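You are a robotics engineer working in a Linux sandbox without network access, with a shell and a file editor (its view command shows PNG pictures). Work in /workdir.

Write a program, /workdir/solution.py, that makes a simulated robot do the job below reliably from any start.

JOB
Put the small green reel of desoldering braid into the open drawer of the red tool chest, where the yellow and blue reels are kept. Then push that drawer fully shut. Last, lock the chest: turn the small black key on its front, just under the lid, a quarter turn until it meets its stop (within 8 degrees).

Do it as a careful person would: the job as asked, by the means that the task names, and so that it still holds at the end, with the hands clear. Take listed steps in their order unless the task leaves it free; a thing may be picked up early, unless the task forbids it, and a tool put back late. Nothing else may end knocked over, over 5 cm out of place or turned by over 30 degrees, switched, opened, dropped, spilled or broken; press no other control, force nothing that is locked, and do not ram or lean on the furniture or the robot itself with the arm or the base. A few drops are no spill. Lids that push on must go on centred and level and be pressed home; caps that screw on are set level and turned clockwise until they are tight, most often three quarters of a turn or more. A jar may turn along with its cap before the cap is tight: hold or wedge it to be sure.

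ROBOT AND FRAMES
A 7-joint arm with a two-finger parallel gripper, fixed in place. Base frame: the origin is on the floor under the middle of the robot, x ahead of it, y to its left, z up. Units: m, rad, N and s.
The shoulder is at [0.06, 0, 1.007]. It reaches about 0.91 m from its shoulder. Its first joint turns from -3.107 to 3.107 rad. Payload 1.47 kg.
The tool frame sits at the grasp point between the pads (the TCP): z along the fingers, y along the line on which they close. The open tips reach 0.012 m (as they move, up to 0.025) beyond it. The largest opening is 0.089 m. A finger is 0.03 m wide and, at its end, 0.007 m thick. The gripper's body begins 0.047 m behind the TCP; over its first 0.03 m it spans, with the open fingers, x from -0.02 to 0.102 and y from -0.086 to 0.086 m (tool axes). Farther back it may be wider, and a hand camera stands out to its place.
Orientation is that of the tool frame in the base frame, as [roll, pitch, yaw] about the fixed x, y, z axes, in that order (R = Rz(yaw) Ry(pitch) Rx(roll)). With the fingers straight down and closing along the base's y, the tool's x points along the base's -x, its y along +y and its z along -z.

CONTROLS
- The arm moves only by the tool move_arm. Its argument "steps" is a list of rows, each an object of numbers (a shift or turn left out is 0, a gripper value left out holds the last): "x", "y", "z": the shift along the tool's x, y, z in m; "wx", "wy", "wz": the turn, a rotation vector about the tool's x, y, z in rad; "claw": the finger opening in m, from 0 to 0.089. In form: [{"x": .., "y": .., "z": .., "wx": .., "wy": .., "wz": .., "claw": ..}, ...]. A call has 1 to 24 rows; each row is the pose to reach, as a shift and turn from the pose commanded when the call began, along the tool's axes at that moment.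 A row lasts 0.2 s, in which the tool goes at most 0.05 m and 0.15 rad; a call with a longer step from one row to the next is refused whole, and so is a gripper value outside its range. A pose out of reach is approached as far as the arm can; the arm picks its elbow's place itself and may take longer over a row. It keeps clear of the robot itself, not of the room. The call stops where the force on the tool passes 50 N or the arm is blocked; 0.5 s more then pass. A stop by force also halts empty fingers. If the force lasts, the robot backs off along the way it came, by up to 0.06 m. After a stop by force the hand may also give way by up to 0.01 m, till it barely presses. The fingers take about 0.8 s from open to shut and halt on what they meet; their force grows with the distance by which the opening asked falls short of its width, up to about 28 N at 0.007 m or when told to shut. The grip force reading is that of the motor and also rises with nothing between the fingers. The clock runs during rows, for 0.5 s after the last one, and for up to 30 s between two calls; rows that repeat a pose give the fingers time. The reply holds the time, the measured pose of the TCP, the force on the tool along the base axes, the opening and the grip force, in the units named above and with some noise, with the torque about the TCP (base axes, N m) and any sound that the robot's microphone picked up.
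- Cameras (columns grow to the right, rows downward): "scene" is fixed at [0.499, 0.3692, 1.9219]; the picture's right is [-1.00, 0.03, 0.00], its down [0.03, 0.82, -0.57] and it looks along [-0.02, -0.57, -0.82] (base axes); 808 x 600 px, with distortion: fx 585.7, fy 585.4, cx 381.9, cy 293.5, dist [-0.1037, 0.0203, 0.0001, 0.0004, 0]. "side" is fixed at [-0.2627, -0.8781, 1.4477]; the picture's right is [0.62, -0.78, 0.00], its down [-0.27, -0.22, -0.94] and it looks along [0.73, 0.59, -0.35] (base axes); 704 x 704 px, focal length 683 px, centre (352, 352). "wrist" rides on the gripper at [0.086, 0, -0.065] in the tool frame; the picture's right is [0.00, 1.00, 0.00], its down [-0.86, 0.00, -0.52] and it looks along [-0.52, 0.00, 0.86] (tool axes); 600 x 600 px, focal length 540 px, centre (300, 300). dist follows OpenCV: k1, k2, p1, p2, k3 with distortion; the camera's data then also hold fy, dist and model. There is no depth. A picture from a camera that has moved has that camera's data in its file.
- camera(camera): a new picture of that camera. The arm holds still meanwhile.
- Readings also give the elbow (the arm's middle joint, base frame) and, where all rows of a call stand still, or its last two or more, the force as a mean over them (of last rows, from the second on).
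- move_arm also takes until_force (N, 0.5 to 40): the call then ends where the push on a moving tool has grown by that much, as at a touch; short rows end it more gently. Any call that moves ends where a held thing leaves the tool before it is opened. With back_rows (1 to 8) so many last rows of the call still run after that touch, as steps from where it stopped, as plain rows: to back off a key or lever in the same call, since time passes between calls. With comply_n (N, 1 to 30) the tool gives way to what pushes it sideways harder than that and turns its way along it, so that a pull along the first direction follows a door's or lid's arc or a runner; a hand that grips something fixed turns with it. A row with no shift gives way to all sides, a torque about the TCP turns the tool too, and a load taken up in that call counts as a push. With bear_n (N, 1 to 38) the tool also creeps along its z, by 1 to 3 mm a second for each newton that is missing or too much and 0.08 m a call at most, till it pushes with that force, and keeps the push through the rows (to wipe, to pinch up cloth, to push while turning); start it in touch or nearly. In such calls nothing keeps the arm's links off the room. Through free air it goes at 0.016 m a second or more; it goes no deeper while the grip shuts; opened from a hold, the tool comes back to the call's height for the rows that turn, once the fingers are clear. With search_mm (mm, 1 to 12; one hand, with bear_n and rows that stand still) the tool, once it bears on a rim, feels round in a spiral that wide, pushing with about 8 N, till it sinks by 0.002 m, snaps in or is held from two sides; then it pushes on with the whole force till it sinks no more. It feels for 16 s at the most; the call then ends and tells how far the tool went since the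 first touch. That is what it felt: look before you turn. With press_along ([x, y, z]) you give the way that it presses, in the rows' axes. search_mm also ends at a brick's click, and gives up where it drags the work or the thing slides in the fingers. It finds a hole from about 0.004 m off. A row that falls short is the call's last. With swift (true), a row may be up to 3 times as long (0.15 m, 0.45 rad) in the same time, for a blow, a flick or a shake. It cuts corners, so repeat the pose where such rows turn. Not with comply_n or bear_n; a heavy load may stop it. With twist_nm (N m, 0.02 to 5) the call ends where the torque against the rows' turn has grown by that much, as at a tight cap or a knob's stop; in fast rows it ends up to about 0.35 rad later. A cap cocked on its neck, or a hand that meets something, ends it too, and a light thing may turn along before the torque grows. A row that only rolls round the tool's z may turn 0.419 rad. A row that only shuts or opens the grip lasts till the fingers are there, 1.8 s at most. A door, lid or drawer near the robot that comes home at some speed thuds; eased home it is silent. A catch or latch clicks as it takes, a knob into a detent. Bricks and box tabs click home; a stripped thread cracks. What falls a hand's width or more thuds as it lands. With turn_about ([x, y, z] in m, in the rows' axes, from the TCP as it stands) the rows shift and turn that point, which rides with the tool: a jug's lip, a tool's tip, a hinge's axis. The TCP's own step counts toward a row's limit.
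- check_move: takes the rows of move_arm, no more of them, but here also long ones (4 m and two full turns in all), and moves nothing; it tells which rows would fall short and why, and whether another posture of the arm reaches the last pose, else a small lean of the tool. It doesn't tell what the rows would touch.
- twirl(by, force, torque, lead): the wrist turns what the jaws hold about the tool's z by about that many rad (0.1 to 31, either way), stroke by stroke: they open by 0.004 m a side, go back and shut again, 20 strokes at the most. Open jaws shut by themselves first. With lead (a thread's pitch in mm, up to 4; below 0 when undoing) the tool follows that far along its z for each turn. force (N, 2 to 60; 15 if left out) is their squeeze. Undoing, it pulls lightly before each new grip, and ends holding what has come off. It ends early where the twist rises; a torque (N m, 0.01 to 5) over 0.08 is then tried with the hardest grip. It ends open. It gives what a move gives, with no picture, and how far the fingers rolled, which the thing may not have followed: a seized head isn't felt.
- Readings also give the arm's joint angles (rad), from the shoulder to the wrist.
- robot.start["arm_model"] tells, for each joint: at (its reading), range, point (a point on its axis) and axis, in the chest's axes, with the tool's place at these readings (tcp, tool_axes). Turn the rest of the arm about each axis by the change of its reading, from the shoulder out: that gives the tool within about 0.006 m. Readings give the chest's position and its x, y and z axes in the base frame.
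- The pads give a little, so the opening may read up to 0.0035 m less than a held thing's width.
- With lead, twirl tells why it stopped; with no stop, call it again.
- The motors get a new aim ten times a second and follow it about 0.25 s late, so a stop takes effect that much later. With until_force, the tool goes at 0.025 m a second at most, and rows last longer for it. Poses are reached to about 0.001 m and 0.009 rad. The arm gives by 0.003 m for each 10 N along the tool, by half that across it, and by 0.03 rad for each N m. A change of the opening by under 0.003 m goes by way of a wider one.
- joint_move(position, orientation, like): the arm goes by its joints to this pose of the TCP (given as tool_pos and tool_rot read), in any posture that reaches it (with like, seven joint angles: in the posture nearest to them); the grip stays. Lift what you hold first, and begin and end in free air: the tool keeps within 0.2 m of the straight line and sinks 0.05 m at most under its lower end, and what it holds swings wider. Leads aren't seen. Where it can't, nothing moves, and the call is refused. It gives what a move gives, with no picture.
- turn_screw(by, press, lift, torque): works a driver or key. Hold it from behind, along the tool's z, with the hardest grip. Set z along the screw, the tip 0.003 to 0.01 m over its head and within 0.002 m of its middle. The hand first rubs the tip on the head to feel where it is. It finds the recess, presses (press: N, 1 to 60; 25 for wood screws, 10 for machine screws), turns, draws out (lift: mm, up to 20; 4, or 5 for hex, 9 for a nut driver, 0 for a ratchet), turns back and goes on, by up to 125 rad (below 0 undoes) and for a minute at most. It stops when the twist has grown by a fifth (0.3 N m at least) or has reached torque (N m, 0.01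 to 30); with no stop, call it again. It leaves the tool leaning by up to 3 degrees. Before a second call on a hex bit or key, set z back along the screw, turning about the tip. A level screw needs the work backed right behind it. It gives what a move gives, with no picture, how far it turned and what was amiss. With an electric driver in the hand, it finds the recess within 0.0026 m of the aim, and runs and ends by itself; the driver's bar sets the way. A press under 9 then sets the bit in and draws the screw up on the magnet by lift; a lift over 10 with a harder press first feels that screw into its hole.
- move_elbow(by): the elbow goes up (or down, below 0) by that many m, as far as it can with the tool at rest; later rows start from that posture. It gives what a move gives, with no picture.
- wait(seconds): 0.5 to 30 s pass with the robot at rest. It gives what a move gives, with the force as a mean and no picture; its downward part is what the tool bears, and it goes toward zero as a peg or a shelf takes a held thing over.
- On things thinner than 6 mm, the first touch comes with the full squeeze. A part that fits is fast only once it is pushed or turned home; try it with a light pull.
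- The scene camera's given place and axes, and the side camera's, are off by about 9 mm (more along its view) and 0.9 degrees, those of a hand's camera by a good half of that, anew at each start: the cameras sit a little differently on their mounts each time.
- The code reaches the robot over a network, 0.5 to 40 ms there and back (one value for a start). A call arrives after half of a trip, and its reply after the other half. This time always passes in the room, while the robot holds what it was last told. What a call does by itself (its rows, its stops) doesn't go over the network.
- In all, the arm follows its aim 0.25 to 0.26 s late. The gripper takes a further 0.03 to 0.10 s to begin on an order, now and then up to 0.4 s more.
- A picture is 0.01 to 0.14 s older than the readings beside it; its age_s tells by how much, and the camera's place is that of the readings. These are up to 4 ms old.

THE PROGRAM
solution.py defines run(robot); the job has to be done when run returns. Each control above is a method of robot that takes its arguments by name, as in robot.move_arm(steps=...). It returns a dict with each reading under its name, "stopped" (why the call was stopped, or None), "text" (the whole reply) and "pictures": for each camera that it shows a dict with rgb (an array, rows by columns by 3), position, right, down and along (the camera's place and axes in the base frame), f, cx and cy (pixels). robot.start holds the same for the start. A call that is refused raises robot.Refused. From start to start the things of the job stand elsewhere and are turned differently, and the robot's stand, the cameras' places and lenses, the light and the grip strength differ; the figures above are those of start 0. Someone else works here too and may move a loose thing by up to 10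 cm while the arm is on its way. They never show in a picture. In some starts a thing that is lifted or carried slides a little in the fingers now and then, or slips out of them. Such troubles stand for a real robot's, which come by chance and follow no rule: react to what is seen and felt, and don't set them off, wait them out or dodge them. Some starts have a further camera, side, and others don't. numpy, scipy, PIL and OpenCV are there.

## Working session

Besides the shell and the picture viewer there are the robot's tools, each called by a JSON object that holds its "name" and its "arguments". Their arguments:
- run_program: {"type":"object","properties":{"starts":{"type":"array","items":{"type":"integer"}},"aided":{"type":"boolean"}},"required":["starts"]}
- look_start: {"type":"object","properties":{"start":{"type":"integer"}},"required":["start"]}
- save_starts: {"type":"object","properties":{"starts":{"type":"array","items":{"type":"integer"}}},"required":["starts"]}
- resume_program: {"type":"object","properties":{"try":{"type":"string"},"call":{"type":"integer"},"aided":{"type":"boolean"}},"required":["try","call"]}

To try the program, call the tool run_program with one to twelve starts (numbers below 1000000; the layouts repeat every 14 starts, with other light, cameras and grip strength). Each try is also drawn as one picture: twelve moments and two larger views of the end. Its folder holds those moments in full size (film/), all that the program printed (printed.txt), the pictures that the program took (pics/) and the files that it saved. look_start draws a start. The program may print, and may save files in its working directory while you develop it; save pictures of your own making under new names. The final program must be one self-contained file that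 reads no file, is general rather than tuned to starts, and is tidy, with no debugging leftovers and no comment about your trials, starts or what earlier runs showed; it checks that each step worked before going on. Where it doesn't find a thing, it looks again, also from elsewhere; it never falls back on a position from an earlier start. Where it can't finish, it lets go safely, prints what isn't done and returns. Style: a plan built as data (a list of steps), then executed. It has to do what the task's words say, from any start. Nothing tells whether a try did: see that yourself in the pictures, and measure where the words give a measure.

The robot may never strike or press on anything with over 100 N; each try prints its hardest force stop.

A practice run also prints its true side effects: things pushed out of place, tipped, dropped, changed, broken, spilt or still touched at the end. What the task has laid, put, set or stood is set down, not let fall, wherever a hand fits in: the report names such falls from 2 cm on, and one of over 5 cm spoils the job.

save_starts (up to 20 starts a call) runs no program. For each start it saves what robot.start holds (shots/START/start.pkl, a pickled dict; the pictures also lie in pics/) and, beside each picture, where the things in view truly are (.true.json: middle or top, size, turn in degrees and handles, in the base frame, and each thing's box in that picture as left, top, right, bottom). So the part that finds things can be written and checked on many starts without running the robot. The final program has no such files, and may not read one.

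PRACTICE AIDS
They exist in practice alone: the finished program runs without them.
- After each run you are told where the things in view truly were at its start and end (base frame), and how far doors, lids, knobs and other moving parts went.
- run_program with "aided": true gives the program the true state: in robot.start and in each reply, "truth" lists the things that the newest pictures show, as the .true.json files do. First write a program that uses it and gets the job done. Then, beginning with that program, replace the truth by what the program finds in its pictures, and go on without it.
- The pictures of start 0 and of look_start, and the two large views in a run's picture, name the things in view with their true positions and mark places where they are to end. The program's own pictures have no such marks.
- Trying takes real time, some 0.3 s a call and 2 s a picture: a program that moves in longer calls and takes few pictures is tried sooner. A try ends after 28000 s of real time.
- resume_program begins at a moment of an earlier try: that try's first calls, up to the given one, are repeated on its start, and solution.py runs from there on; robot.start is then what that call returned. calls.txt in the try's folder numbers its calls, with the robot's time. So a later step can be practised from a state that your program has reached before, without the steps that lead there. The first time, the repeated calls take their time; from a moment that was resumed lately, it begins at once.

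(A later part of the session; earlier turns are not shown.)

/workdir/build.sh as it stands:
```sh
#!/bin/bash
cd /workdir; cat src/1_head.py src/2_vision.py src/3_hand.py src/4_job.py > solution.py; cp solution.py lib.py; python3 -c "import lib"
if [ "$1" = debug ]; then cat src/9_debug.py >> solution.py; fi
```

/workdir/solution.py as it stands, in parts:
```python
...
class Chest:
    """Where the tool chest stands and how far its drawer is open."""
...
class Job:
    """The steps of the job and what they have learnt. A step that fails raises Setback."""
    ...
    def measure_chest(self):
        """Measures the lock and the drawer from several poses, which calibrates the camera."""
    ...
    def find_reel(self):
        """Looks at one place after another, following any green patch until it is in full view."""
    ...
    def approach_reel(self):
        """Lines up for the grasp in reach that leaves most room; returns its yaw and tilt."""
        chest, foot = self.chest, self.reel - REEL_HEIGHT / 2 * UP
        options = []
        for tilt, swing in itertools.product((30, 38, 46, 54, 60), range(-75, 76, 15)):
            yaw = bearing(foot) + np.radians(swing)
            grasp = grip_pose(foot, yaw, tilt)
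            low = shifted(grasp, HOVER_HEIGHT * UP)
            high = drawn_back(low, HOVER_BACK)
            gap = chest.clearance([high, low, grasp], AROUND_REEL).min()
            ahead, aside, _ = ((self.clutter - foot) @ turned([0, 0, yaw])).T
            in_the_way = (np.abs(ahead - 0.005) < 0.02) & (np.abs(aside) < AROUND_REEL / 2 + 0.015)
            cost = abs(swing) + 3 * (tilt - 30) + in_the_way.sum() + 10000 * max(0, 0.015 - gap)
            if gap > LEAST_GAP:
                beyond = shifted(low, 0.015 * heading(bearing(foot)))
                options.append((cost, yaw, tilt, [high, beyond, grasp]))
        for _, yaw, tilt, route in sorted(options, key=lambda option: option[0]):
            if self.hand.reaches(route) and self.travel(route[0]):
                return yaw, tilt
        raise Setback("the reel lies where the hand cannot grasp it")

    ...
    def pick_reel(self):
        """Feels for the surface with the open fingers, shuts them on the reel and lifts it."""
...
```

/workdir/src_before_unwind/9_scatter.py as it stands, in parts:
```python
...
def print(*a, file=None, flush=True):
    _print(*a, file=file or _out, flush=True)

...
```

View /workdir/runs/029_start308/film.png

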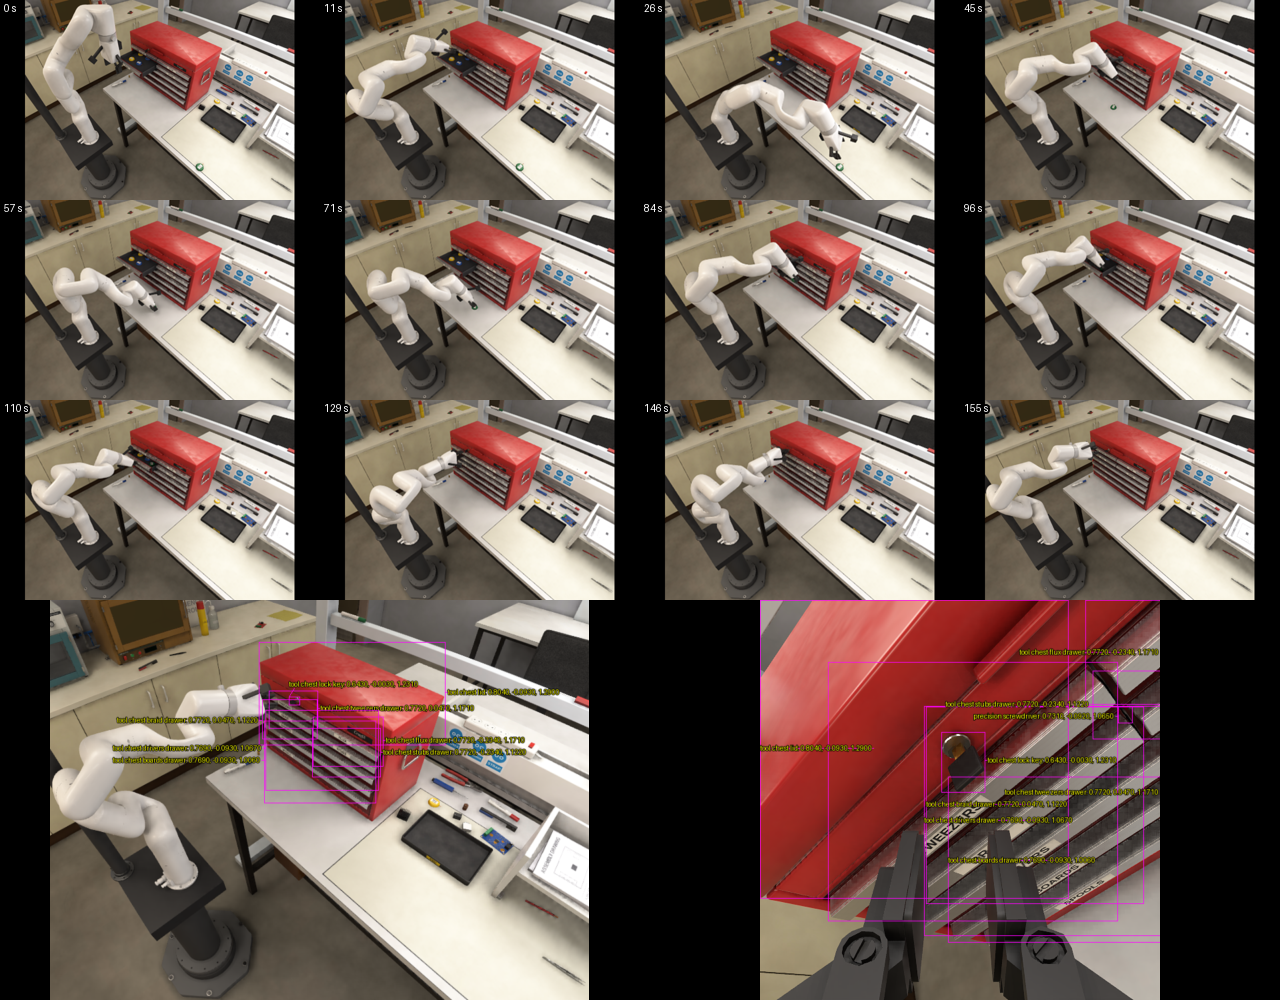

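{"name": "run_program", "arguments": {"starts": [4101,5216,6331,7446,8561,9676,10791,11906,13021,14136,15251,16366]}}

```text
start 4101: the program ran to its end; ended at 111 s after 76 calls; force stops 0; side effects: none; picture: runs/030_start4101/film.png
truly, at the start (base frame, m): desoldering braid middle [0.563, -0.527, 0.905], turned -145.0 degrees; inside of the tool chest braid drawer top [0.651, 0.047, 1.114], turned -90.0 degrees; tool chest braid drawer middle [0.622, 0.047, 1.122], slid to 0.15 (shut 0.0, open 0.212); tool chest lock key middle [0.643, -0.003, 1.231], turned to 0.0 degrees (shut 0.0, open 90.0); desoldering braid middle [0.601, 0.129, 1.119], turned -96.0 degrees; desoldering braid middle [0.604, 0.047, 1.119], turned -80.0 degrees
truly, at the end (base frame, m): desoldering braid middle [0.724, -0.027, 1.119], turned -113.0 degrees; tool chest braid drawer middle [0.772, 0.047, 1.122], slid to -0.0 (shut 0.0, open 0.212); tool chest lock key middle [0.643, -0.003, 1.231], turned to 90.0 degrees (shut 0.0, open 90.0); tool chest tweezers drawer middle [0.772, 0.047, 1.171], slid to 0.0 (shut 0.0, open 0.212); desoldering braid middle [0.754, 0.047, 1.119], turned -80.0 degrees; tool chest lid middle [0.804, -0.093, 1.29], turned to -0.0 degrees (shut 0.0, open 95.0); precision screwdriver middle [0.731, -0.092, 1.065], turned -89.0 degrees; desoldering braid middle [0.75, 0.129, 1.119], turned -96.0 degrees; tool chest drivers drawer middle [0.769, -0.093, 1.067], slid to 0.0 (shut 0.0, open 0.212); tool chest flux drawer middle [0.772, -0.234, 1.171], slid to 0.0 (shut 0.0, open 0.212); desoldering braid middle [0.849, 0.05, 1.119], turned -84.0 degrees; tool chest stubs drawer middle [0.772, -0.234, 1.122], slid to 0.0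 (shut 0.0, open 0.212); tool chest boards drawer middle [0.769, -0.093, 1.006], slid to 0.0 (shut 0.0, open 0.212); desoldering braid middle [0.849, 0.134, 1.119], turned -91.0 degrees; flux pen middle [0.484, 0.179, 0.908], turned -10.0 degrees; brass standoff middle [0.6, 0.19, 0.913], turned -90.0 degrees
truly, parts that move: tool chest braid drawer slides from 0 (shut) to 212 (open) mm: 150 at the start, -0 to 150 on the way, -0 at the end; tool chest lock key turns from 0 (shut) to 90 (open) degrees: 0 at the start, 0 to 90 on the way, 90 at the end; tool chest lid turns from 0 (shut) to 95 (open) degrees: -0 at the start, -0 to -0 on the way, -0 at the end; tool chest tweezers drawer slides from 0 (shut) to 212 (open) mm: 0 at the start, 0 to 0 on the way, 0 at the end; tool chest drivers drawer slides from 0 (shut) to 212 (open) mm: 0 at the start, 0 to 0 on the way, 0 at the end; tool chest flux drawer slides from 0 (shut) to 212 (open) mm: 0 at the start, 0 to 0 on the way, 0 at the end; tool chest boards drawer slides from 0 (shut) to 212 (open) mm: 0 at the start, 0 to 0 on the way, 0 at the end; tool chest stubs drawer slides from 0 (shut) to 212 (open) mm: 0 at the start, 0 to 0 on the way, 0 at the end
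The chest's lock is at [ 0.659 -0.002  1.231] m; its drawer is open by 0.151 m.
The green reel lies at [ 0.562 -0.526  0.905] m.
The green reel lies in the drawer.
The drawer is shut.
The key stands at its stop, turned by 90 degrees.
Done: the reel is in the drawer, the drawer is shut and the chest is locked.

start 5216: the program ran to its end; ended at 109 s after 75 calls; force stops 0; side effects: none; picture: runs/030_start5216/film.png
truly, at the start (base frame, m): desoldering braid middle [-0.01, -0.791, 0.905], turned -139.0 degrees; inside of the tool chest braid drawer top [0.564, -0.497, 1.114], turned -135.0 degrees; tool chest braid drawer middle [0.544, -0.477, 1.122], slid to 0.15 (shut 0.0, open 0.212); tool chest lock key middle [0.523, -0.527, 1.231], turned to 0.0 degrees (shut 0.0, open 90.0)
truly, at the end (base frame, m): desoldering braid middle [0.564, -0.603, 1.119], turned -104.0 degrees; tool chest braid drawer middle [0.65, -0.583, 1.122], slid to -0.0 (shut 0.0, open 0.212); tool chest lock key middle [0.523, -0.527, 1.231], turned to 90.0 degrees (shut 0.0, open 90.0); tool chest tweezers drawer middle [0.65, -0.583, 1.171], slid to 0.0 (shut 0.0, open 0.212); desoldering braid middle [0.637, -0.57, 1.119], turned -125.0 degrees; tool chest lid middle [0.574, -0.705, 1.29], turned to -0.0 degrees (shut 0.0, open 95.0); desoldering braid middle [0.693, -0.51, 1.119], turned -141.0 degrees; tool chest drivers drawer middle [0.549, -0.68, 1.067], slid to 0.0 (shut 0.0, open 0.212); flux pen middle [0.45, -0.78, 1.171], turned -133.0 degrees; flux brush middle [0.48, -0.792, 1.224], turned -133.0 degrees; tool chest flux drawer middle [0.452, -0.782, 1.171], slid to 0.0 (shut 0.0, open 0.212); desoldering braid middle [0.707,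 -0.635, 1.119], turned -129.0 degrees; tool chest stubs drawer middle [0.452, -0.782, 1.122], slid to 0.0 (shut 0.0, open 0.212); tool chest boards drawer middle [0.549, -0.68, 1.006], slid to 0.0 (shut 0.0, open 0.212); flux pen middle [0.488, -0.831, 1.171], turned -139.0 degrees; flux pen middle [0.54, -0.286, 0.908], turned -55.0 degrees
truly, parts that move: tool chest braid drawer slides from 0 (shut) to 212 (open) mm: 150 at the start, -0 to 150 on the way, -0 at the end; tool chest lock key turns from 0 (shut) to 90 (open) degrees: 0 at the start, 0 to 90 on the way, 90 at the end; tool chest tweezers drawer slides from 0 (shut) to 212 (open) mm: 0 at the start, 0 to 0 on the way, 0 at the end; tool chest lid turns from 0 (shut) to 95 (open) degrees: -0 at the start, -0 to -0 on the way, -0 at the end; tool chest drivers drawer slides from 0 (shut) to 212 (open) mm: 0 at the start, 0 to 0 on the way, 0 at the end; tool chest flux drawer slides from 0 (shut) to 212 (open) mm: 0 at the start, 0 to 0 on the way, 0 at the end; tool chest stubs drawer slides from 0 (shut) to 212 (open) mm: 0 at the start, 0 to 0 on the way, 0 at the end; tool chest boards drawer slides from 0 (shut) to 212 (open) mm: 0 at the start, 0 to 0 on the way, 0 at the end
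The chest's lock is at [ 0.536 -0.538  1.231] m; its drawer is open by 0.151 m.
The green reel lies at [-0.009 -0.79   0.906] m.
The green reel lies in the drawer.
The drawer is shut.
The key stands at its stop, turned by 90 degrees.
Done: the reel is in the drawer, the drawer is shut and the chest is locked.

start 6331: the program ran to its end; ended at 157 s after 147 calls; force stops 0; side effects: none; picture: runs/030_start6331/film.png
truly, at the start (base frame, m): desoldering braid middle [-0.001, -0.752, 0.905], turned -60.0 degrees; inside of the tool chest braid drawer top [0.529, -0.462, 1.114], turned -135.0 degrees; tool chest braid drawer middle [0.509, -0.441, 1.122], slid to 0.15 (shut 0.0, open 0.212); tool chest lock key middle [0.488, -0.492, 1.231], turned to 0.0 degrees (shut 0.0, open 90.0); desoldering braid middle [0.496, -0.429, 1.119], turned -125.0 degrees
truly, at the end (base frame, m): desoldering braid middle [0.528, -0.568, 1.119], turned -38.0 degrees; tool chest braid drawer middle [0.615, -0.547, 1.122], slid to -0.0 (shut 0.0, open 0.212); tool chest lock key middle [0.488, -0.492, 1.231], turned to 89.9 degrees (shut 0.0, open 90.0); tool chest tweezers drawer middle [0.615, -0.547, 1.171], slid to 0.0 (shut 0.0, open 0.212); desoldering braid middle [0.602, -0.535, 1.119], turned -125.0 degrees; tool chest lid middle [0.538, -0.669, 1.29], turned to -0.0 degrees (shut 0.0, open 95.0); desoldering braid middle [0.658, -0.474, 1.119], turned -141.0 degrees; tool chest drivers drawer middle [0.514, -0.645, 1.067], slid to 0.0 (shut 0.0, open 0.212); tool chest flux drawer middle [0.416, -0.746, 1.171], slid to 0.0 (shut 0.0, open 0.212); desoldering braid middle [0.672, -0.6, 1.119], turned -129.0 degrees; tool chest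 stubs drawer middle [0.416, -0.746, 1.122], slid to 0.0 (shut 0.0, open 0.212); tool chest boards drawer middle [0.513, -0.645, 1.006], slid to 0.0 (shut 0.0, open 0.212); desoldering braid middle [0.731, -0.54, 1.119], turned -136.0 degrees; flux pen middle [0.504, -0.251, 0.908], turned -55.0 degrees; brass standoff middle [0.594, -0.325, 0.913], turned -135.0 degrees; tool chest spools drawer middle [0.513, -0.644, 0.941], slid to 0.0 (shut 0.0, open 0.212)
truly, parts that move: tool chest braid drawer slides from 0 (shut) to 212 (open) mm: 150 at the start, -0 to 150 on the way, -0 at the end; tool chest lock key turns from 0 (shut) to 90 (open) degrees: 0 at the start, 0 to 90 on the way, 89.9 at the end; tool chest tweezers drawer slides from 0 (shut) to 212 (open) mm: 0 at the start, 0 to 0 on the way, 0 at the end; tool chest lid turns from 0 (shut) to 95 (open) degrees: -0 at the start, -0 to -0 on the way, -0 at the end; tool chest drivers drawer slides from 0 (shut) to 212 (open) mm: 0 at the start, 0 to 0 on the way, 0 at the end; tool chest flux drawer slides from 0 (shut) to 212 (open) mm: 0 at the start, 0 to 0 on the way, 0 at the end; tool chest stubs drawer slides from 0 (shut) to 212 (open) mm: 0 at the start, 0 to 0 on the way, 0 at the end; tool chest boards drawer slides from 0 (shut) to 212 (open) mm: 0 at the start, 0 to 0 on the way, 0 at the end
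The chest's lock is at [ 0.5   -0.503  1.231] m; its drawer is open by 0.151 m.
The green reel lies at [-0.001 -0.751  0.906] m.
Could not pick up the reel: the reel has moved.
The green reel lies at [-0.002 -0.842  0.906] m.
Could not pick up the reel: the reel slipped out of the fingers.
The green reel lies at [-0.003 -0.841  0.906] m.
Could not carry the reel to the drawer: the reel slipped out of the fingers.
The green reel lies at [ 0.262 -0.544  0.906] m.
The green reel lies in the drawer.
The drawer is shut.
The key stands at its stop, turned by 90 degrees.
Done: the reel is in the drawer, the drawer is shut and the chest is locked.

start 7446: the program ran to its end; ended at 114 s after 76 calls; force stops 0; side effects: none; picture: runs/030_start7446/film.png
truly, at the start (base frame, m): desoldering braid middle [0.733, -0.245, 0.905], turned -55.0 degrees; inside of the tool chest braid drawer top [0.462, 0.388, 1.114], turned -45.0 degrees; tool chest braid drawer middle [0.441, 0.367, 1.122], slid to 0.15 (shut 0.0, open 0.212); tool chest lock key middle [0.492, 0.347, 1.231], turned to 0.0 degrees (shut 0.0, open 90.0)
truly, at the end (base frame, m): desoldering braid middle [0.567, 0.388, 1.119], turned -6.0 degrees; tool chest braid drawer middle [0.547, 0.474, 1.122], slid to -0.0 (shut 0.0, open 0.212); tool chest lock key middle [0.492, 0.347, 1.231], turned to 90.0 degrees (shut 0.0, open 90.0); tool chest tweezers drawer middle [0.547, 0.474, 1.171], slid to 0.0 (shut 0.0, open 0.212); desoldering braid middle [0.535, 0.461, 1.119], turned -35.0 degrees; tool chest lid middle [0.669, 0.397, 1.29], turned to -0.0 degrees (shut 0.0, open 95.0); desoldering braid middle [0.474, 0.516, 1.119], turned -51.0 degrees; tool chest drivers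 drawer middle [0.645, 0.372, 1.067], slid to 0.0 (shut 0.0, open 0.212); tool chest flux drawer middle [0.746, 0.275, 1.171], slid to 0.0 (shut 0.0, open 0.212); tool chest stubs drawer middle [0.746, 0.275, 1.122], slid to 0.0 (shut 0.0, open 0.212); tool chest boards drawer middle [0.645, 0.372, 1.006], slid to 0.0 (shut 0.0, open 0.212); flux pen middle [0.251, 0.363, 0.908], turned 35.0 degrees; brass standoff middle [0.325, 0.453, 0.913], turned -45.0 degrees; tool chest spools drawer middle [0.644, 0.372, 0.941], slid to 0.0 (shut 0.0, open 0.212)
truly, parts that move: tool chest braid drawer slides from 0 (shut) to 212 (open) mm: 150 at the start, -0 to 150 on the way, -0 at the end; tool chest lock key turns from 0 (shut) to 90 (open) degrees: 0 at the start, 0 to 90 on the way, 90 at the end; tool chest lid turns from 0 (shut) to 95 (open) degrees: -0 at the start, -0 to -0 on the way, -0 at the end; tool chest tweezers drawer slides from 0 (shut) to 212 (open) mm: 0 at the start, 0 to 0 on the way, 0 at the end; tool chest drivers drawer slides from 0 (shut) to 212 (open) mm: 0 at the start, 0 to 0 on the way, 0 at the end; tool chest flux drawer slides from 0 (shut) to 212 (open) mm: 0 at the start, 0 to 0 on the way, 0 at the end; tool chest stubs drawer slides from 0 (shut) to 212 (open) mm: 0 at the start, 0 to 0 on the way, 0 at the end; tool chest boards drawer slides from 0 (shut) to 212 (open) mm: 0 at the start, 0 to 0 on the way, 0 at the end
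The chest's lock is at [0.503 0.359 1.232] m; its drawer is open by 0.151 m.
The green reel lies at [ 0.733 -0.243  0.906] m.
The green reel lies in the drawer.
The drawer is shut.
The key stands at its stop, turned by 90 degrees.
Done: the reel is in the drawer, the drawer is shut and the chest is locked.

start 8561: the program ran to its end; ended at 115 s after 84 calls; force stops 0; side effects: none; picture: runs/030_start8561/film.png
truly, at the start (base frame, m): desoldering braid middle [0.512, -0.417, 0.905], turned -130.0 degrees; inside of the tool chest braid drawer top [0.751, 0.097, 1.114], turned -90.0 degrees; tool chest braid drawer middle [0.722, 0.097, 1.122], slid to 0.15 (shut 0.0, open 0.212); tool chest lock key middle [0.743, 0.047, 1.231], turned to 0.0 degrees (shut 0.0, open 90.0); desoldering braid middle [0.701, 0.179, 1.119], turned -96.0 degrees; desoldering braid middle [0.704, 0.097, 1.119], turned -80.0 degrees
truly, at the end (base frame, m): desoldering braid middle [0.825, 0.021, 1.119], turned -98.0 degrees; tool chest braid drawer middle [0.872, 0.097, 1.122], slid to -0.0 (shut 0.0, open 0.212); tool chest lock key middle [0.743, 0.047, 1.231], turned to 90.0 degrees (shut 0.0, open 90.0); tool chest tweezers drawer middle [0.872, 0.097, 1.171], slid to 0.0 (shut 0.0, open 0.212); desoldering braid middle [0.854, 0.097, 1.119], turned -80.0 degrees; tool chest lid middle [0.904, -0.043, 1.29], turned to -0.0 degrees (shut 0.0, open 95.0); tweezers middle [0.896, 0.094, 1.168], turned -86.0 degrees; desoldering braid middle [0.85, 0.179, 1.119], turned -96.0 degrees; tool chest drivers drawer middle [0.869, -0.043, 1.067], slid to 0.0 (shut 0.0, open 0.212); flux pen middle [0.869, -0.184, 1.171], turned -88.0 degrees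; tool chest flux drawer middle [0.872, -0.184, 1.171], slid to 0.0 (shut 0.0, open 0.212); desoldering braid middle [0.949, 0.1, 1.119], turned -84.0 degrees; tool chest stubs drawer middle [0.872, -0.184, 1.122], slid to 0.0 (shut 0.0, open 0.212); tool chest boards drawer middle [0.869, -0.043, 1.006], slid to 0.0 (shut 0.0, open 0.212); desoldering braid middle [0.949, 0.184, 1.119], turned -91.0 degrees; flux pen middle [0.584, 0.229, 0.908], turned -10.0 degrees
truly, parts that move: tool chest braid drawer slides from 0 (shut) to 212 (open) mm: 150 at the start, -0 to 150 on the way, -0 at the end; tool chest lock key turns from 0 (shut) to 90 (open) degrees: 0 at the start, 0 to 90 on the way, 90 at the end; tool chest lid turns from 0 (shut) to 95 (open) degrees: -0 at the start, -0 to -0 on the way, -0 at the end; tool chest tweezers drawer slides from 0 (shut) to 212 (open) mm: 0 at the start, 0 to 0 on the way, 0 at the end; tool chest drivers drawer slides from 0 (shut) to 212 (open) mm: 0 at the start, 0 to 0 on the way, 0 at the end; tool chest flux drawer slides from 0 (shut) to 212 (open) mm: 0 at the start, 0 to 0 on the way, 0 at the end; tool chest boards drawer slides from 0 (shut) to 212 (open) mm: 0 at the start, 0 to 0 on the way, 0 at the end; tool chest stubs drawer slides from 0 (shut) to 212 (open) mm: 0 at the start, 0 to 0 on the way, 0 at the end
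The chest's lock is at [0.761 0.048 1.231] m; its drawer is open by 0.150 m.
The green reel lies at [ 0.512 -0.417  0.906] m.
Could not pick up the reel: the reel has moved.
The green reel lies at [ 0.578 -0.466  0.906] m.
The green reel lies in the drawer.
The drawer is shut.
The key stands at its stop, turned by 90 degrees.
Done: the reel is in the drawer, the drawer is shut and the chest is locked.

start 9676: the program ran to its end; ended at 127 s after 96 calls; force stops 0; side effects: none; picture: runs/030_start9676/film.png
truly, at the start (base frame, m): desoldering braid middle [0.677, 0.025, 0.905], turned -27.0 degrees; inside of the tool chest braid drawer top [0.462, 0.458, 1.114], turned -45.0 degrees; tool chest braid drawer middle [0.442, 0.438, 1.122], slid to 0.15 (shut 0.0, open 0.212); tool chest lock key middle [0.492, 0.417, 1.231], turned to 0.0 degrees (shut 0.0, open 90.0); desoldering braid middle [0.368, 0.481, 1.119], turned -51.0 degrees; desoldering braid middle [0.429, 0.425, 1.119], turned -35.0 degrees
truly, at the end (base frame, m): desoldering braid middle [0.568, 0.456, 1.119], turned 16.0 degrees; tool chest braid drawer middle [0.548, 0.544, 1.122], slid to -0.0 (shut 0.0, open 0.212); tool chest lock key middle [0.492, 0.417, 1.231], turned to 90.0 degrees (shut 0.0, open 90.0); tool chest tweezers drawer middle [0.548, 0.544, 1.171], slid to 0.0 (shut 0.0, open 0.212); desoldering braid middle [0.535, 0.531, 1.119], turned -35.0 degrees; tool chest lid middle [0.67, 0.467, 1.29], turned to -0.0 degrees (shut 0.0, open 95.0); tweezers middle [0.567, 0.558, 1.168], turned -41.0 degrees; precision screwdriver middle [0.617, 0.416, 1.065], turned -44.0 degrees; desoldering braid middle [0.474, 0.587, 1.119], turned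 -51.0 degrees; tool chest drivers drawer middle [0.645, 0.443, 1.067], slid to 0.0 (shut 0.0, open 0.212); flux pen middle [0.745, 0.343, 1.171], turned -43.0 degrees; tool chest flux drawer middle [0.746, 0.345, 1.171], slid to 0.0 (shut 0.0, open 0.212); desoldering braid middle [0.6, 0.601, 1.119], turned -39.0 degrees; tool chest stubs drawer middle [0.746, 0.345, 1.122], slid to 0.0 (shut 0.0, open 0.212); tool chest boards drawer middle [0.645, 0.443, 1.006], slid to 0.0 (shut 0.0, open 0.212); desoldering braid middle [0.54, 0.66, 1.119], turned -46.0 degrees
truly, parts that move: tool chest braid drawer slides from 0 (shut) to 212 (open) mm: 150 at the start, -0 to 150 on the way, -0 at the end; tool chest lock key turns from 0 (shut) to 90 (open) degrees: 0 at the start, 0 to 90 on the way, 90 at the end; tool chest tweezers drawer slides from 0 (shut) to 212 (open) mm: 0 at the start, 0 to 0 on the way, 0 at the end; tool chest lid turns from 0 (shut) to 95 (open) degrees: -0 at the start, -0 to -0 on the way, -0 at the end; tool chest drivers drawer slides from 0 (shut) to 212 (open) mm: 0 at the start, 0 to 0 on the way, 0 at the end; tool chest flux drawer slides from 0 (shut) to 212 (open) mm: 0 at the start, 0 to 0 on the way, 0 at the end; tool chest stubs drawer slides from 0 (shut) to 212 (open) mm: 0 at the start, 0 to 0 on the way, 0 at the end; tool chest boards drawer slides from 0 (shut) to 212 (open) mm: 0 at the start, 0 to 0 on the way, 0 at the end
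The chest's lock is at [0.504 0.429 1.232] m; its drawer is open by 0.150 m.
The green reel lies at [0.677 0.024 0.906] m.
Could not carry the reel to the drawer: the reel slipped out of the fingers.
The green reel lies at [0.595 0.122 0.906] m.
The green reel lies in the drawer.
The drawer is shut.
The key stands at its stop, turned by 90 degrees.
Done: the reel is in the drawer, the drawer is shut and the chest is locked.

start 10791: the program ran to its end; ended at 170 s after 130 calls; force stops 0; side effects: none; picture: runs/030_start10791/film.png
truly, at the start (base frame, m): desoldering braid middle [0.776, -0.157, 0.905], turned 22.0 degrees; inside of the tool chest braid drawer top [0.532, 0.458, 1.114], turned -45.0 degrees; tool chest braid drawer middle [0.512, 0.438, 1.122], slid to 0.15 (shut 0.0, open 0.212); tool chest lock key middle [0.563, 0.417, 1.231], turned to 0.0 degrees (shut 0.0, open 90.0)
truly, at the end (base frame, m): desoldering braid middle [0.638, 0.457, 1.119], turned 77.0 degrees; tool chest braid drawer middle [0.618, 0.544, 1.122], slid to -0.0 (shut 0.0, open 0.212); tool chest lock key middle [0.563, 0.417, 1.231], turned to 90.0 degrees (shut 0.0, open 90.0); tool chest tweezers drawer middle [0.618, 0.544, 1.171], slid to 0.0 (shut 0.0, open 0.212); desoldering braid middle [0.606, 0.531, 1.119], turned -35.0 degrees; tool chest lid middle [0.74, 0.468, 1.29], turned to -0.0 degrees (shut 0.0, open 95.0); precision screwdriver middle [0.688, 0.416, 1.065], turned -44.0 degrees; desoldering braid middle [0.545, 0.587, 1.119], turned -51.0 degrees; tool chest drivers drawer middle [0.716, 0.443, 1.067], slid to 0.0 (shut 0.0, open 0.212); tool chest flux drawer middle [0.817, 0.346, 1.171], slid to 0.0 (shut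 0.0, open 0.212); desoldering braid middle [0.67, 0.601, 1.119], turned -39.0 degrees; tool chest stubs drawer middle [0.817, 0.346, 1.122], slid to 0.0 (shut 0.0, open 0.212); tool chest boards drawer middle [0.715, 0.443, 1.006], slid to 0.0 (shut 0.0, open 0.212); desoldering braid middle [0.611, 0.66, 1.119], turned -46.0 degrees; flux pen middle [0.321, 0.434, 0.908], turned 35.0 degrees; brass standoff middle [0.396, 0.523, 0.913], turned -45.0 degrees
truly, parts that move: tool chest braid drawer slides from 0 (shut) to 212 (open) mm: 150 at the start, -0 to 150 on the way, -0 at the end; tool chest lock key turns from 0 (shut) to 90 (open) degrees: 0 at the start, 0 to 90 on the way, 90 at the end; tool chest lid turns from 0 (shut) to 95 (open) degrees: -0 at the start, -0 to -0 on the way, -0 at the end; tool chest tweezers drawer slides from 0 (shut) to 212 (open) mm: 0 at the start, 0 to 0 on the way, 0 at the end; tool chest drivers drawer slides from 0 (shut) to 212 (open) mm: 0 at the start, 0 to 0 on the way, 0 at the end; tool chest flux drawer slides from 0 (shut) to 212 (open) mm: 0 at the start, 0 to 0 on the way, 0 at the end; tool chest stubs drawer slides from 0 (shut) to 212 (open) mm: 0 at the start, 0 to 0 on the way, 0 at the end; tool chest boards drawer slides from 0 (shut) to 212 (open) mm: 0 at the start, 0 to 0 on the way, 0 at the end
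The chest's lock is at [0.573 0.429 1.231] m; its drawer is open by 0.150 m.
The green reel lies at [ 0.775 -0.158  0.905] m.
Could not carry the reel to the drawer: the reel slipped out of the fingers.
The green reel lies at [0.617 0.182 0.905] m.
Could not carry the reel to the drawer: the reel slipped out of the fingers.
The green reel lies at [0.621 0.182 0.905] m.
Could not carry the reel to the drawer: the reel slipped out of the fingers.
The green reel lies at [0.604 0.205 0.905] m.
The green reel lies in the drawer.
The drawer is shut.
The key stands at its stop, turned by 90 degrees.
Done: the reel is in the drawer, the drawer is shut and the chest is locked.

start 11906: the program ran to its end; ended at 210 s after 150 calls; force stops 0; side effects: wick tipped; picture: runs/030_start11906/film.png
truly, at the start (base frame, m): desoldering braid middle [0.034, -0.728, 0.905], turned 125.0 degrees; inside of the tool chest braid drawer top [0.494, -0.497, 1.114], turned -135.0 degrees; tool chest braid drawer middle [0.473, -0.477, 1.122], slid to 0.15 (shut 0.0, open 0.212); tool chest lock key middle [0.453, -0.527, 1.231], turned to 0.0 degrees (shut 0.0, open 90.0); desoldering braid middle [0.461, -0.464, 1.119], turned -125.0 degrees; desoldering braid middle [0.516, -0.404, 1.119], turned -141.0 degrees
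truly, at the end (base frame, m): desoldering braid middle [0.494, -0.603, 1.119], turned 91.0 degrees; tool chest braid drawer middle [0.58, -0.583, 1.122], slid to -0.0 (shut 0.0, open 0.212); tool chest lock key middle [0.453, -0.527, 1.231], turned to 90.0 degrees (shut 0.0, open 90.0); tool chest tweezers drawer middle [0.58, -0.583, 1.171], slid to 0.0 (shut 0.0, open 0.212); desoldering braid middle [0.567, -0.57, 1.119], turned -125.0 degrees; tool chest lid middle [0.503, -0.705, 1.29], turned to -0.0 degrees (shut 0.0, open 95.0); precision screwdriver middle [0.452, -0.653, 1.065], turned -134.0 degrees; desoldering braid middle [0.622, -0.51, 1.119], turned -141.0 degrees; tool chest drivers drawer middle [0.478, -0.68, 1.067], slid to 0.0 (shut 0.0, open 0.212); tool chest flux drawer middle [0.381, -0.782, 1.171], slid to 0.0 (shut 0.0, open 0.212); desoldering braid middle [0.636, -0.635, 1.119], turned -129.0 degrees; tool chest stubs drawer middle [0.381, -0.782, 1.122], slid to 0.0 (shut 0.0, open 0.212); tool chest boards drawer middle [0.478, -0.68, 1.006], slid to 0.0 (shut 0.0, open 0.212); desoldering braid middle [0.695, -0.576, 1.119], turned -136.0 degrees; flux pen middle [0.469, -0.286, 0.908], turned -55.0 degrees; brass standoff middle [0.559, -0.361, 0.913], turned -135.0 degrees
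truly, parts that move: tool chest braid drawer slides from 0 (shut) to 212 (open) mm: 150 at the start, -0 to 150 on the way, -0 at the end; tool chest lock key turns from 0 (shut) to 90 (open) degrees: 0 at the start, 0 to 90 on the way, 90 at the end; tool chest lid turns from 0 (shut) to 95 (open) degrees: -0 at the start, -0 to -0 on the way, -0 at the end; tool chest tweezers drawer slides from 0 (shut) to 212 (open) mm: 0 at the start, 0 to 0 on the way, 0 at the end; tool chest flux drawer slides from 0 (shut) to 212 (open) mm: 0 at the start, 0 to 0 on the way, 0 at the end; tool chest drivers drawer slides from 0 (shut) to 212 (open) mm: 0 at the start, 0 to 0 on the way, 0 at the end; tool chest stubs drawer slides from 0 (shut) to 212 (open) mm: 0 at the start, 0 to 0 on the way, 0 at the end; tool chest boards drawer slides from 0 (shut) to 212 (open) mm: 0 at the start, 0 to 0 on the way, 0 at the end
The chest's lock is at [ 0.463 -0.536  1.231] m; its drawer is open by 0.149 m.
The green reel lies at [ 0.033 -0.727  0.906] m.
Could not carry the reel to the drawer: the reel slipped out of the fingers.
The green reel lies at [ 0.319 -0.511  0.906] m.
Could not carry the reel to the drawer: the drawer has no room for the reel as it is held.
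The green reel lies at [ 0.222 -0.582  0.906] m.
Could not pick up the reel: the reel has moved.
The green reel lies at [ 0.271 -0.645  0.906] m.
Could not carry the reel to the drawer: the drawer has no room for the reel as it is held.
The green reel lies at [ 0.218 -0.58   0.906] m.
The green reel lies in the drawer.
The drawer is shut.
The key stands at its stop, turned by 90 degrees.
Done: the reel is in the drawer, the drawer is shut and the chest is locked.

start 13021: the program ran to its end; ended at 122 s after 100 calls; force stops 0; side effects: none; picture: runs/030_start13021/film.png
truly, at the start (base frame, m): desoldering braid middle [0.474, -0.674, 0.905], turned -8.0 degrees; inside of the tool chest braid drawer top [0.701, 0.047, 1.114], turned -90.0 degrees; tool chest braid drawer middle [0.672, 0.047, 1.122], slid to 0.15 (shut 0.0, open 0.212); tool chest lock key middle [0.693, -0.003, 1.231], turned to 0.0 degrees (shut 0.0, open 90.0)
truly, at the end (base frame, m): desoldering braid middle [0.796, -0.028, 1.119], turned 41.0 degrees; tool chest braid drawer middle [0.822, 0.047, 1.122], slid to -0.0 (shut 0.0, open 0.212); tool chest lock key middle [0.693, -0.003, 1.231], turned to 90.0 degrees (shut 0.0, open 90.0); tweezers middle [0.8, 0.052, 1.168], turned -91.0 degrees; tool chest tweezers drawer middle [0.822, 0.047, 1.171], slid to 0.0 (shut 0.0, open 0.212); desoldering braid middle [0.804, 0.047, 1.119], turned -80.0 degrees; tool chest lid middle [0.854, -0.093, 1.29], turned to -0.0 degrees (shut 0.0, open 95.0); precision screwdriver middle [0.781, -0.092, 1.065], turned -89.0 degrees; desoldering braid middle [0.8, 0.129, 1.119], turned -96.0 degrees; tool chest drivers drawer middle [0.819, -0.093, 1.067],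 slid to 0.0 (shut 0.0, open 0.212); tool chest flux drawer middle [0.822, -0.234, 1.171], slid to 0.0 (shut 0.0, open 0.212); desoldering braid middle [0.899, 0.05, 1.119], turned -84.0 degrees; tool chest stubs drawer middle [0.822, -0.234, 1.122], slid to 0.0 (shut 0.0, open 0.212); tool chest boards drawer middle [0.819, -0.093, 1.006], slid to 0.0 (shut 0.0, open 0.212); desoldering braid middle [0.899, 0.134, 1.119], turned -91.0 degrees; brass standoff middle [0.65, 0.19, 0.913], turned -90.0 degrees
truly, parts that move: tool chest braid drawer slides from 0 (shut) to 212 (open) mm: 150 at the start, -0 to 150 on the way, -0 at the end; tool chest lock key turns from 0 (shut) to 90 (open) degrees: 0 at the start, 0 to 90 on the way, 90 at the end; tool chest tweezers drawer slides from 0 (shut) to 212 (open) mm: 0 at the start, 0 to 0 on the way, 0 at the end; tool chest lid turns from 0 (shut) to 95 (open) degrees: -0 at the start, -0 to -0 on the way, -0 at the end; tool chest drivers drawer slides from 0 (shut) to 212 (open) mm: 0 at the start, 0 to 0 on the way, 0 at the end; tool chest flux drawer slides from 0 (shut) to 212 (open) mm: 0 at the start, 0 to 0 on the way, 0 at the end; tool chest stubs drawer slides from 0 (shut) to 212 (open) mm: 0 at the start, 0 to 0 on the way, 0 at the end; tool chest boards drawer slides from 0 (shut) to 212 (open) mm: 0 at the start, 0 to 0 on the way, 0 at the end
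The chest's lock is at [ 0.709 -0.002  1.231] m; its drawer is open by 0.150 m.
The green reel lies at [ 0.474 -0.672  0.906] m.
Could not pick up the reel: the reel has moved.
The green reel lies at [ 0.527 -0.731  0.906] m.
The green reel lies in the drawer.
The drawer is shut.
The key stands at its stop, turned by 90 degrees.
Done: the reel is in the drawer, the drawer is shut and the chest is locked.

start 14136: the program ran to its end; ended at 112 s after 76 calls; force stops 0; side effects: none; picture: runs/030_start14136/film.png
truly, at the start (base frame, m): desoldering braid middle [0.436, -0.619, 0.905], turned -95.0 degrees; inside of the tool chest braid drawer top [0.65, -0.003, 1.114], turned -90.0 degrees; tool chest braid drawer middle [0.622, -0.003, 1.122], slid to 0.15 (shut 0.0, open 0.212); tool chest lock key middle [0.643, -0.053, 1.231], turned to 0.0 degrees (shut 0.0, open 90.0); desoldering braid middle [0.604, -0.003, 1.119], turned -80.0 degrees; desoldering braid middle [0.601, 0.079, 1.119], turned -96.0 degrees
truly, at the end (base frame, m): desoldering braid middle [0.722, -0.078, 1.119], turned -50.0 degrees; tool chest braid drawer middle [0.772, -0.003, 1.122], slid to -0.0 (shut 0.0, open 0.212); tool chest lock key middle [0.643, -0.053, 1.231], turned to 90.0 degrees (shut 0.0, open 90.0); tool chest tweezers drawer middle [0.772, -0.003, 1.171], slid to 0.0 (shut 0.0, open 0.212); desoldering braid middle [0.754, -0.003, 1.119], turned -80.0 degrees; tool chest lid middle [0.804, -0.143, 1.29], turned to -0.0 degrees (shut 0.0, open 95.0); precision screwdriver middle [0.731, -0.142, 1.065], turned -89.0 degrees; desoldering braid middle [0.75, 0.079, 1.119], turned -96.0 degrees; tool chest drivers drawer middle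 [0.769, -0.143, 1.067], slid to 0.0 (shut 0.0, open 0.212); flux pen middle [0.769, -0.284, 1.171], turned -88.0 degrees; tool chest flux drawer middle [0.772, -0.284, 1.171], slid to 0.0 (shut 0.0, open 0.212); desoldering braid middle [0.849, 0.0, 1.119], turned -84.0 degrees; tool chest stubs drawer middle [0.772, -0.284, 1.122], slid to 0.0 (shut 0.0, open 0.212); tool chest boards drawer middle [0.769, -0.143, 1.006], slid to 0.0 (shut 0.0, open 0.212); desoldering braid middle [0.849, 0.084, 1.119], turned -91.0 degrees; flux pen middle [0.484, 0.129, 0.908], turned -10.0 degrees
truly, parts that move: tool chest braid drawer slides from 0 (shut) to 212 (open) mm: 150 at the start, -0 to 150 on the way, -0 at the end; tool chest lock key turns from 0 (shut) to 90 (open) degrees: 0 at the start, 0 to 90 on the way, 90 at the end; tool chest tweezers drawer slides from 0 (shut) to 212 (open) mm: 0 at the start, 0 to 0 on the way, 0 at the end; tool chest lid turns from 0 (shut) to 95 (open) degrees: -0 at the start, -0 to -0 on the way, -0 at the end; tool chest drivers drawer slides from 0 (shut) to 212 (open) mm: 0 at the start, 0 to 0 on the way, 0 at the end; tool chest flux drawer slides from 0 (shut) to 212 (open) mm: 0 at the start, 0 to 0 on the way, 0 at the end; tool chest stubs drawer slides from 0 (shut) to 212 (open) mm: 0 at the start, 0 to 0 on the way, 0 at the end; tool chest boards drawer slides from 0 (shut) to 212 (open) mm: 0 at the start, 0 to 0 on the way, 0 at the end
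The chest's lock is at [ 0.658 -0.052  1.231] m; its drawer is open by 0.151 m.
The green reel lies at [ 0.434 -0.618  0.906] m.
The green reel lies in the drawer.
The drawer is shut.
The key stands at its stop, turned by 90 degrees.
Done: the reel is in the drawer, the drawer is shut and the chest is locked.

start 15251: the program ran to its end; ended at 135 s after 96 calls; force stops 0; side effects: none; picture: runs/030_start15251/film.png
truly, at the start (base frame, m): desoldering braid middle [0.089, -0.809, 0.905], turned -156.0 degrees; inside of the tool chest braid drawer top [0.564, -0.497, 1.114], turned -135.0 degrees; tool chest braid drawer middle [0.544, -0.477, 1.122], slid to 0.15 (shut 0.0, open 0.212); tool chest lock key middle [0.523, -0.527, 1.231], turned to 0.0 degrees (shut 0.0, open 90.0)
truly, at the end (base frame, m): desoldering braid middle [0.563, -0.603, 1.119], turned -113.0 degrees; tool chest braid drawer middle [0.65, -0.583, 1.122], slid to -0.0 (shut 0.0, open 0.212); tool chest lock key middle [0.523, -0.527, 1.231], turned to 90.0 degrees (shut 0.0, open 90.0); tool chest tweezers drawer middle [0.65, -0.583, 1.171], slid to 0.0 (shut 0.0, open 0.212); desoldering braid middle [0.637, -0.57, 1.119], turned -125.0 degrees; tool chest lid middle [0.574, -0.705, 1.29], turned to -0.0 degrees (shut 0.0, open 95.0); precision screwdriver middle [0.522, -0.653, 1.065], turned -134.0 degrees; desoldering braid middle [0.693, -0.51, 1.119], turned -141.0 degrees; flux pen middle [0.406, -0.74, 1.171], turned -130.0 degrees; tool chest drivers drawer middle [0.549, -0.68, 1.067], slid to 0.0 (shut 0.0, open 0.212); tool chest flux drawer middle [0.452, -0.782, 1.171], slid to 0.0 (shut 0.0, open 0.212); desoldering braid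 middle [0.707, -0.635, 1.119], turned -129.0 degrees; tool chest stubs drawer middle [0.452, -0.782, 1.122], slid to 0.0 (shut 0.0, open 0.212); tool chest boards drawer middle [0.549, -0.68, 1.006], slid to 0.0 (shut 0.0, open 0.212); desoldering braid middle [0.766, -0.576, 1.119], turned -136.0 degrees; flux pen middle [0.54, -0.286, 0.908], turned -55.0 degrees
truly, parts that move: tool chest braid drawer slides from 0 (shut) to 212 (open) mm: 150 at the start, -0 to 150 on the way, -0 at the end; tool chest lock key turns from 0 (shut) to 90 (open) degrees: 0 at the start, 0 to 90 on the way, 90 at the end; tool chest lid turns from 0 (shut) to 95 (open) degrees: -0 at the start, -0 to -0 on the way, -0 at the end; tool chest tweezers drawer slides from 0 (shut) to 212 (open) mm: 0 at the start, 0 to 0 on the way, 0 at the end; tool chest drivers drawer slides from 0 (shut) to 212 (open) mm: 0 at the start, 0 to 0 on the way, 0 at the end; tool chest flux drawer slides from 0 (shut) to 212 (open) mm: 0 at the start, 0 to 0 on the way, 0 at the end; tool chest boards drawer slides from 0 (shut) to 212 (open) mm: 0 at the start, 0 to 0 on the way, 0 at the end; tool chest stubs drawer slides from 0 (shut) to 212 (open) mm: 0 at the start, 0 to 0 on the way, 0 at the end
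The chest's lock is at [ 0.534 -0.538  1.231] m; its drawer is open by 0.150 m.
Could not find the green reel: the arm fell short.
The green reel lies at [ 0.088 -0.808  0.905] m.
Could not carry the reel to the drawer: the reel slipped out of the fingers.
The green reel lies at [ 0.283 -0.586  0.905] m.
The green reel lies in the drawer.
The drawer is shut.
The key stands at its stop, turned by 90 degrees.
Done: the reel is in the drawer, the drawer is shut and the chest is locked.

start 16366: the program ran to its end; ended at 113 s after 76 calls; force stops 0; side effects: none; picture: runs/030_start16366/film.png
truly, at the start (base frame, m): desoldering braid middle [0.393, -0.708, 0.905], turned -6.0 degrees; inside of the tool chest braid drawer top [0.651, 0.047, 1.114], turned -90.0 degrees; tool chest braid drawer middle [0.622, 0.047, 1.122], slid to 0.15 (shut 0.0, open 0.212); tool chest lock key middle [0.643, -0.003, 1.231], turned to 0.0 degrees (shut 0.0, open 90.0); desoldering braid middle [0.604, 0.047, 1.119], turned -80.0 degrees; desoldering braid middle [0.601, 0.129, 1.119], turned -96.0 degrees
truly, at the end (base frame, m): desoldering braid middle [0.724, -0.029, 1.119], turned 28.0 degrees; tool chest braid drawer middle [0.772, 0.047, 1.122], slid to -0.0 (shut 0.0, open 0.212); tool chest lock key middle [0.643, -0.003, 1.231], turned to 90.0 degrees (shut 0.0, open 90.0); tool chest tweezers drawer middle [0.772, 0.047, 1.171], slid to 0.0 (shut 0.0, open 0.212); desoldering braid middle [0.754, 0.047, 1.119], turned -80.0 degrees; tool chest lid middle [0.804, -0.093, 1.29], turned to -0.0 degrees (shut 0.0, open 95.0); precision screwdriver middle [0.731, -0.092, 1.065], turned -89.0 degrees; desoldering braid middle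 [0.751, 0.129, 1.119], turned -96.0 degrees; tool chest drivers drawer middle [0.769, -0.093, 1.067], slid to 0.0 (shut 0.0, open 0.212); flux pen middle [0.769, -0.234, 1.171], turned -88.0 degrees; tool chest flux drawer middle [0.772, -0.234, 1.171], slid to 0.0 (shut 0.0, open 0.212); desoldering braid middle [0.849, 0.05, 1.119], turned -84.0 degrees; tool chest stubs drawer middle [0.772, -0.234, 1.122], slid to 0.0 (shut 0.0, open 0.212); tool chest boards drawer middle [0.769, -0.093, 1.006], slid to 0.0 (shut 0.0, open 0.212); desoldering braid middle [0.849, 0.134, 1.119], turned -91.0 degrees; flux pen middle [0.484, 0.179, 0.908], turned -10.0 degrees
truly, parts that move: tool chest braid drawer slides from 0 (shut) to 212 (open) mm: 150 at the start, -0 to 150 on the way, -0 at the end; tool chest lock key turns from 0 (shut) to 90 (open) degrees: 0 at the start, 0 to 90 on the way, 90 at the end; tool chest lid turns from 0 (shut) to 95 (open) degrees: -0 at the start, -0 to -0 on the way, -0 at the end; tool chest tweezers drawer slides from 0 (shut) to 212 (open) mm: 0 at the start, 0 to 0 on the way, 0 at the end; tool chest drivers drawer slides from 0 (shut) to 212 (open) mm: 0 at the start, 0 to 0 on the way, 0 at the end; tool chest flux drawer slides from 0 (shut) to 212 (open) mm: 0 at the start, 0 to 0 on the way, 0 at the end; tool chest stubs drawer slides from 0 (shut) to 212 (open) mm: 0 at the start, 0 to 0 on the way, 0 at the end; tool chest boards drawer slides from 0 (shut) to 212 (open) mm: 0 at the start, 0 to 0 on the way, 0 at the end
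The chest's lock is at [ 0.66  -0.004  1.231] m; its drawer is open by 0.150 m.
The green reel lies at [ 0.393 -0.709  0.906] m.
The green reel lies in the drawer.
The drawer is shut.
The key stands at its stop, turned by 90 degrees.
Done: the reel is in the drawer, the drawer is shut and the chest is locked.
```

```bash
cd /workdir && ls runs/030_start11906/pics/*.png | xargs -n1 basename | tr '\n' ' '; python3 - <<'E'
import glob
from PIL import Image, ImageDraw
F=[f for f in sorted(glob.glob('/workdir/runs/030_start11906/pics/*wrist.png'))][6:24]
W=Image.new('RGB',(6*260,3*260))
for i,f in enumerate(F):
    im=Image.open(f).convert('RGB').resize((260,260)); ImageDraw.Draw(im).text((4,4),f.split('/')[-1],fill=(255,0,255)); W.paste(im,(i%6*260,i//6*260))
W.save('/workdir/v/tipped.png')
E
```

```text
000_scene.png 000_side.png 000_wrist.png 005_wrist.png 008_wrist.png 012_wrist.png 015_wrist.png 019_wrist.png 023_wrist.png 029_wrist.png 031_wrist.png 046_wrist.png 051_wrist.png 053_wrist.png 074_wrist.png 079_wrist.png 084_wrist.png 089_wrist.png 091_wrist.png 112_wrist.png 117_wrist.png 119_wrist.png 139_wrist.png 156_wrist.png 159_wrist.png 162_wrist.png 174_wrist.png 
```

View /workdir/v/tipped.png

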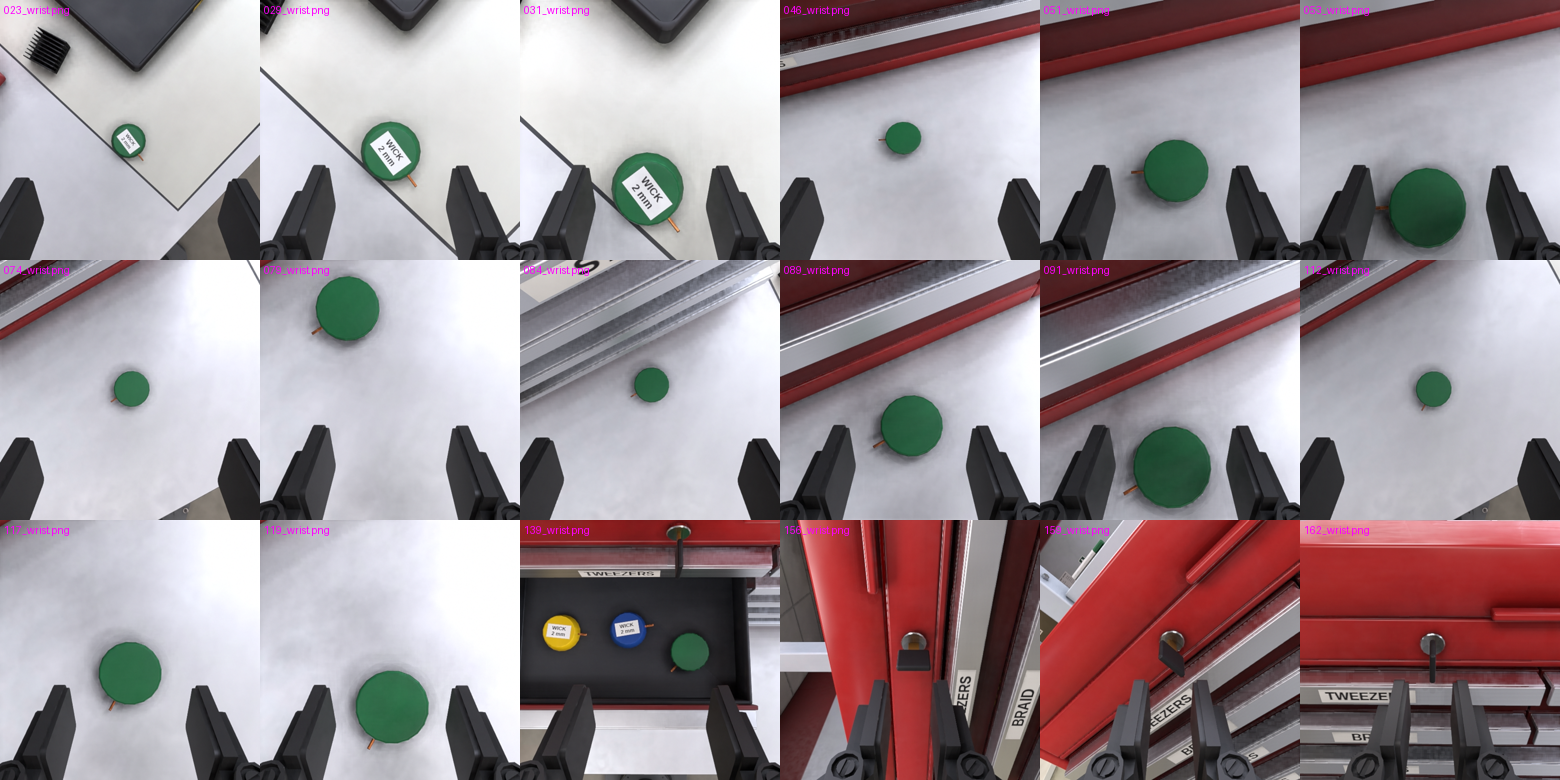

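```bash
cd /workdir && sed -n '104,114p' runs/030_start11906/calls.txt && cat > src/9_flip_exp.py <<'E'

def run(robot):
    job = Job(robot); hand = job.hand
    job.chest = chest = Chest([0.463, -0.536, 1.231], -0.7854, 0.15)
    job.fixed_views = {}
    job.measure_chest()
    job.reel = np.array([0.218, -0.58, 0.906])
    job.find_reel()
    job.pick_reel()
    print("tilt", job.tilt, "opening", hand.opening, np.round(hand.reading["joint angles"], 2))
E
./build.sh debug && sed -i 's/itertools.product((30, 38, 46, 54, 60), range/itertools.product((58,), range/' solution.py && cat src/9_flip_exp.py >> solution.py
```

```text
104 133.9 s move_arm
105 135.3 s move_arm
106 136.6 s move_arm
107 136.9 s check_move
108 136.9 s check_move
109 139.9 s move_arm
110 144.0 s move_arm
111 147.1 s move_arm
112 150.8 s move_arm
113 151.8 s move_arm
114 153.3 s move_arm
```

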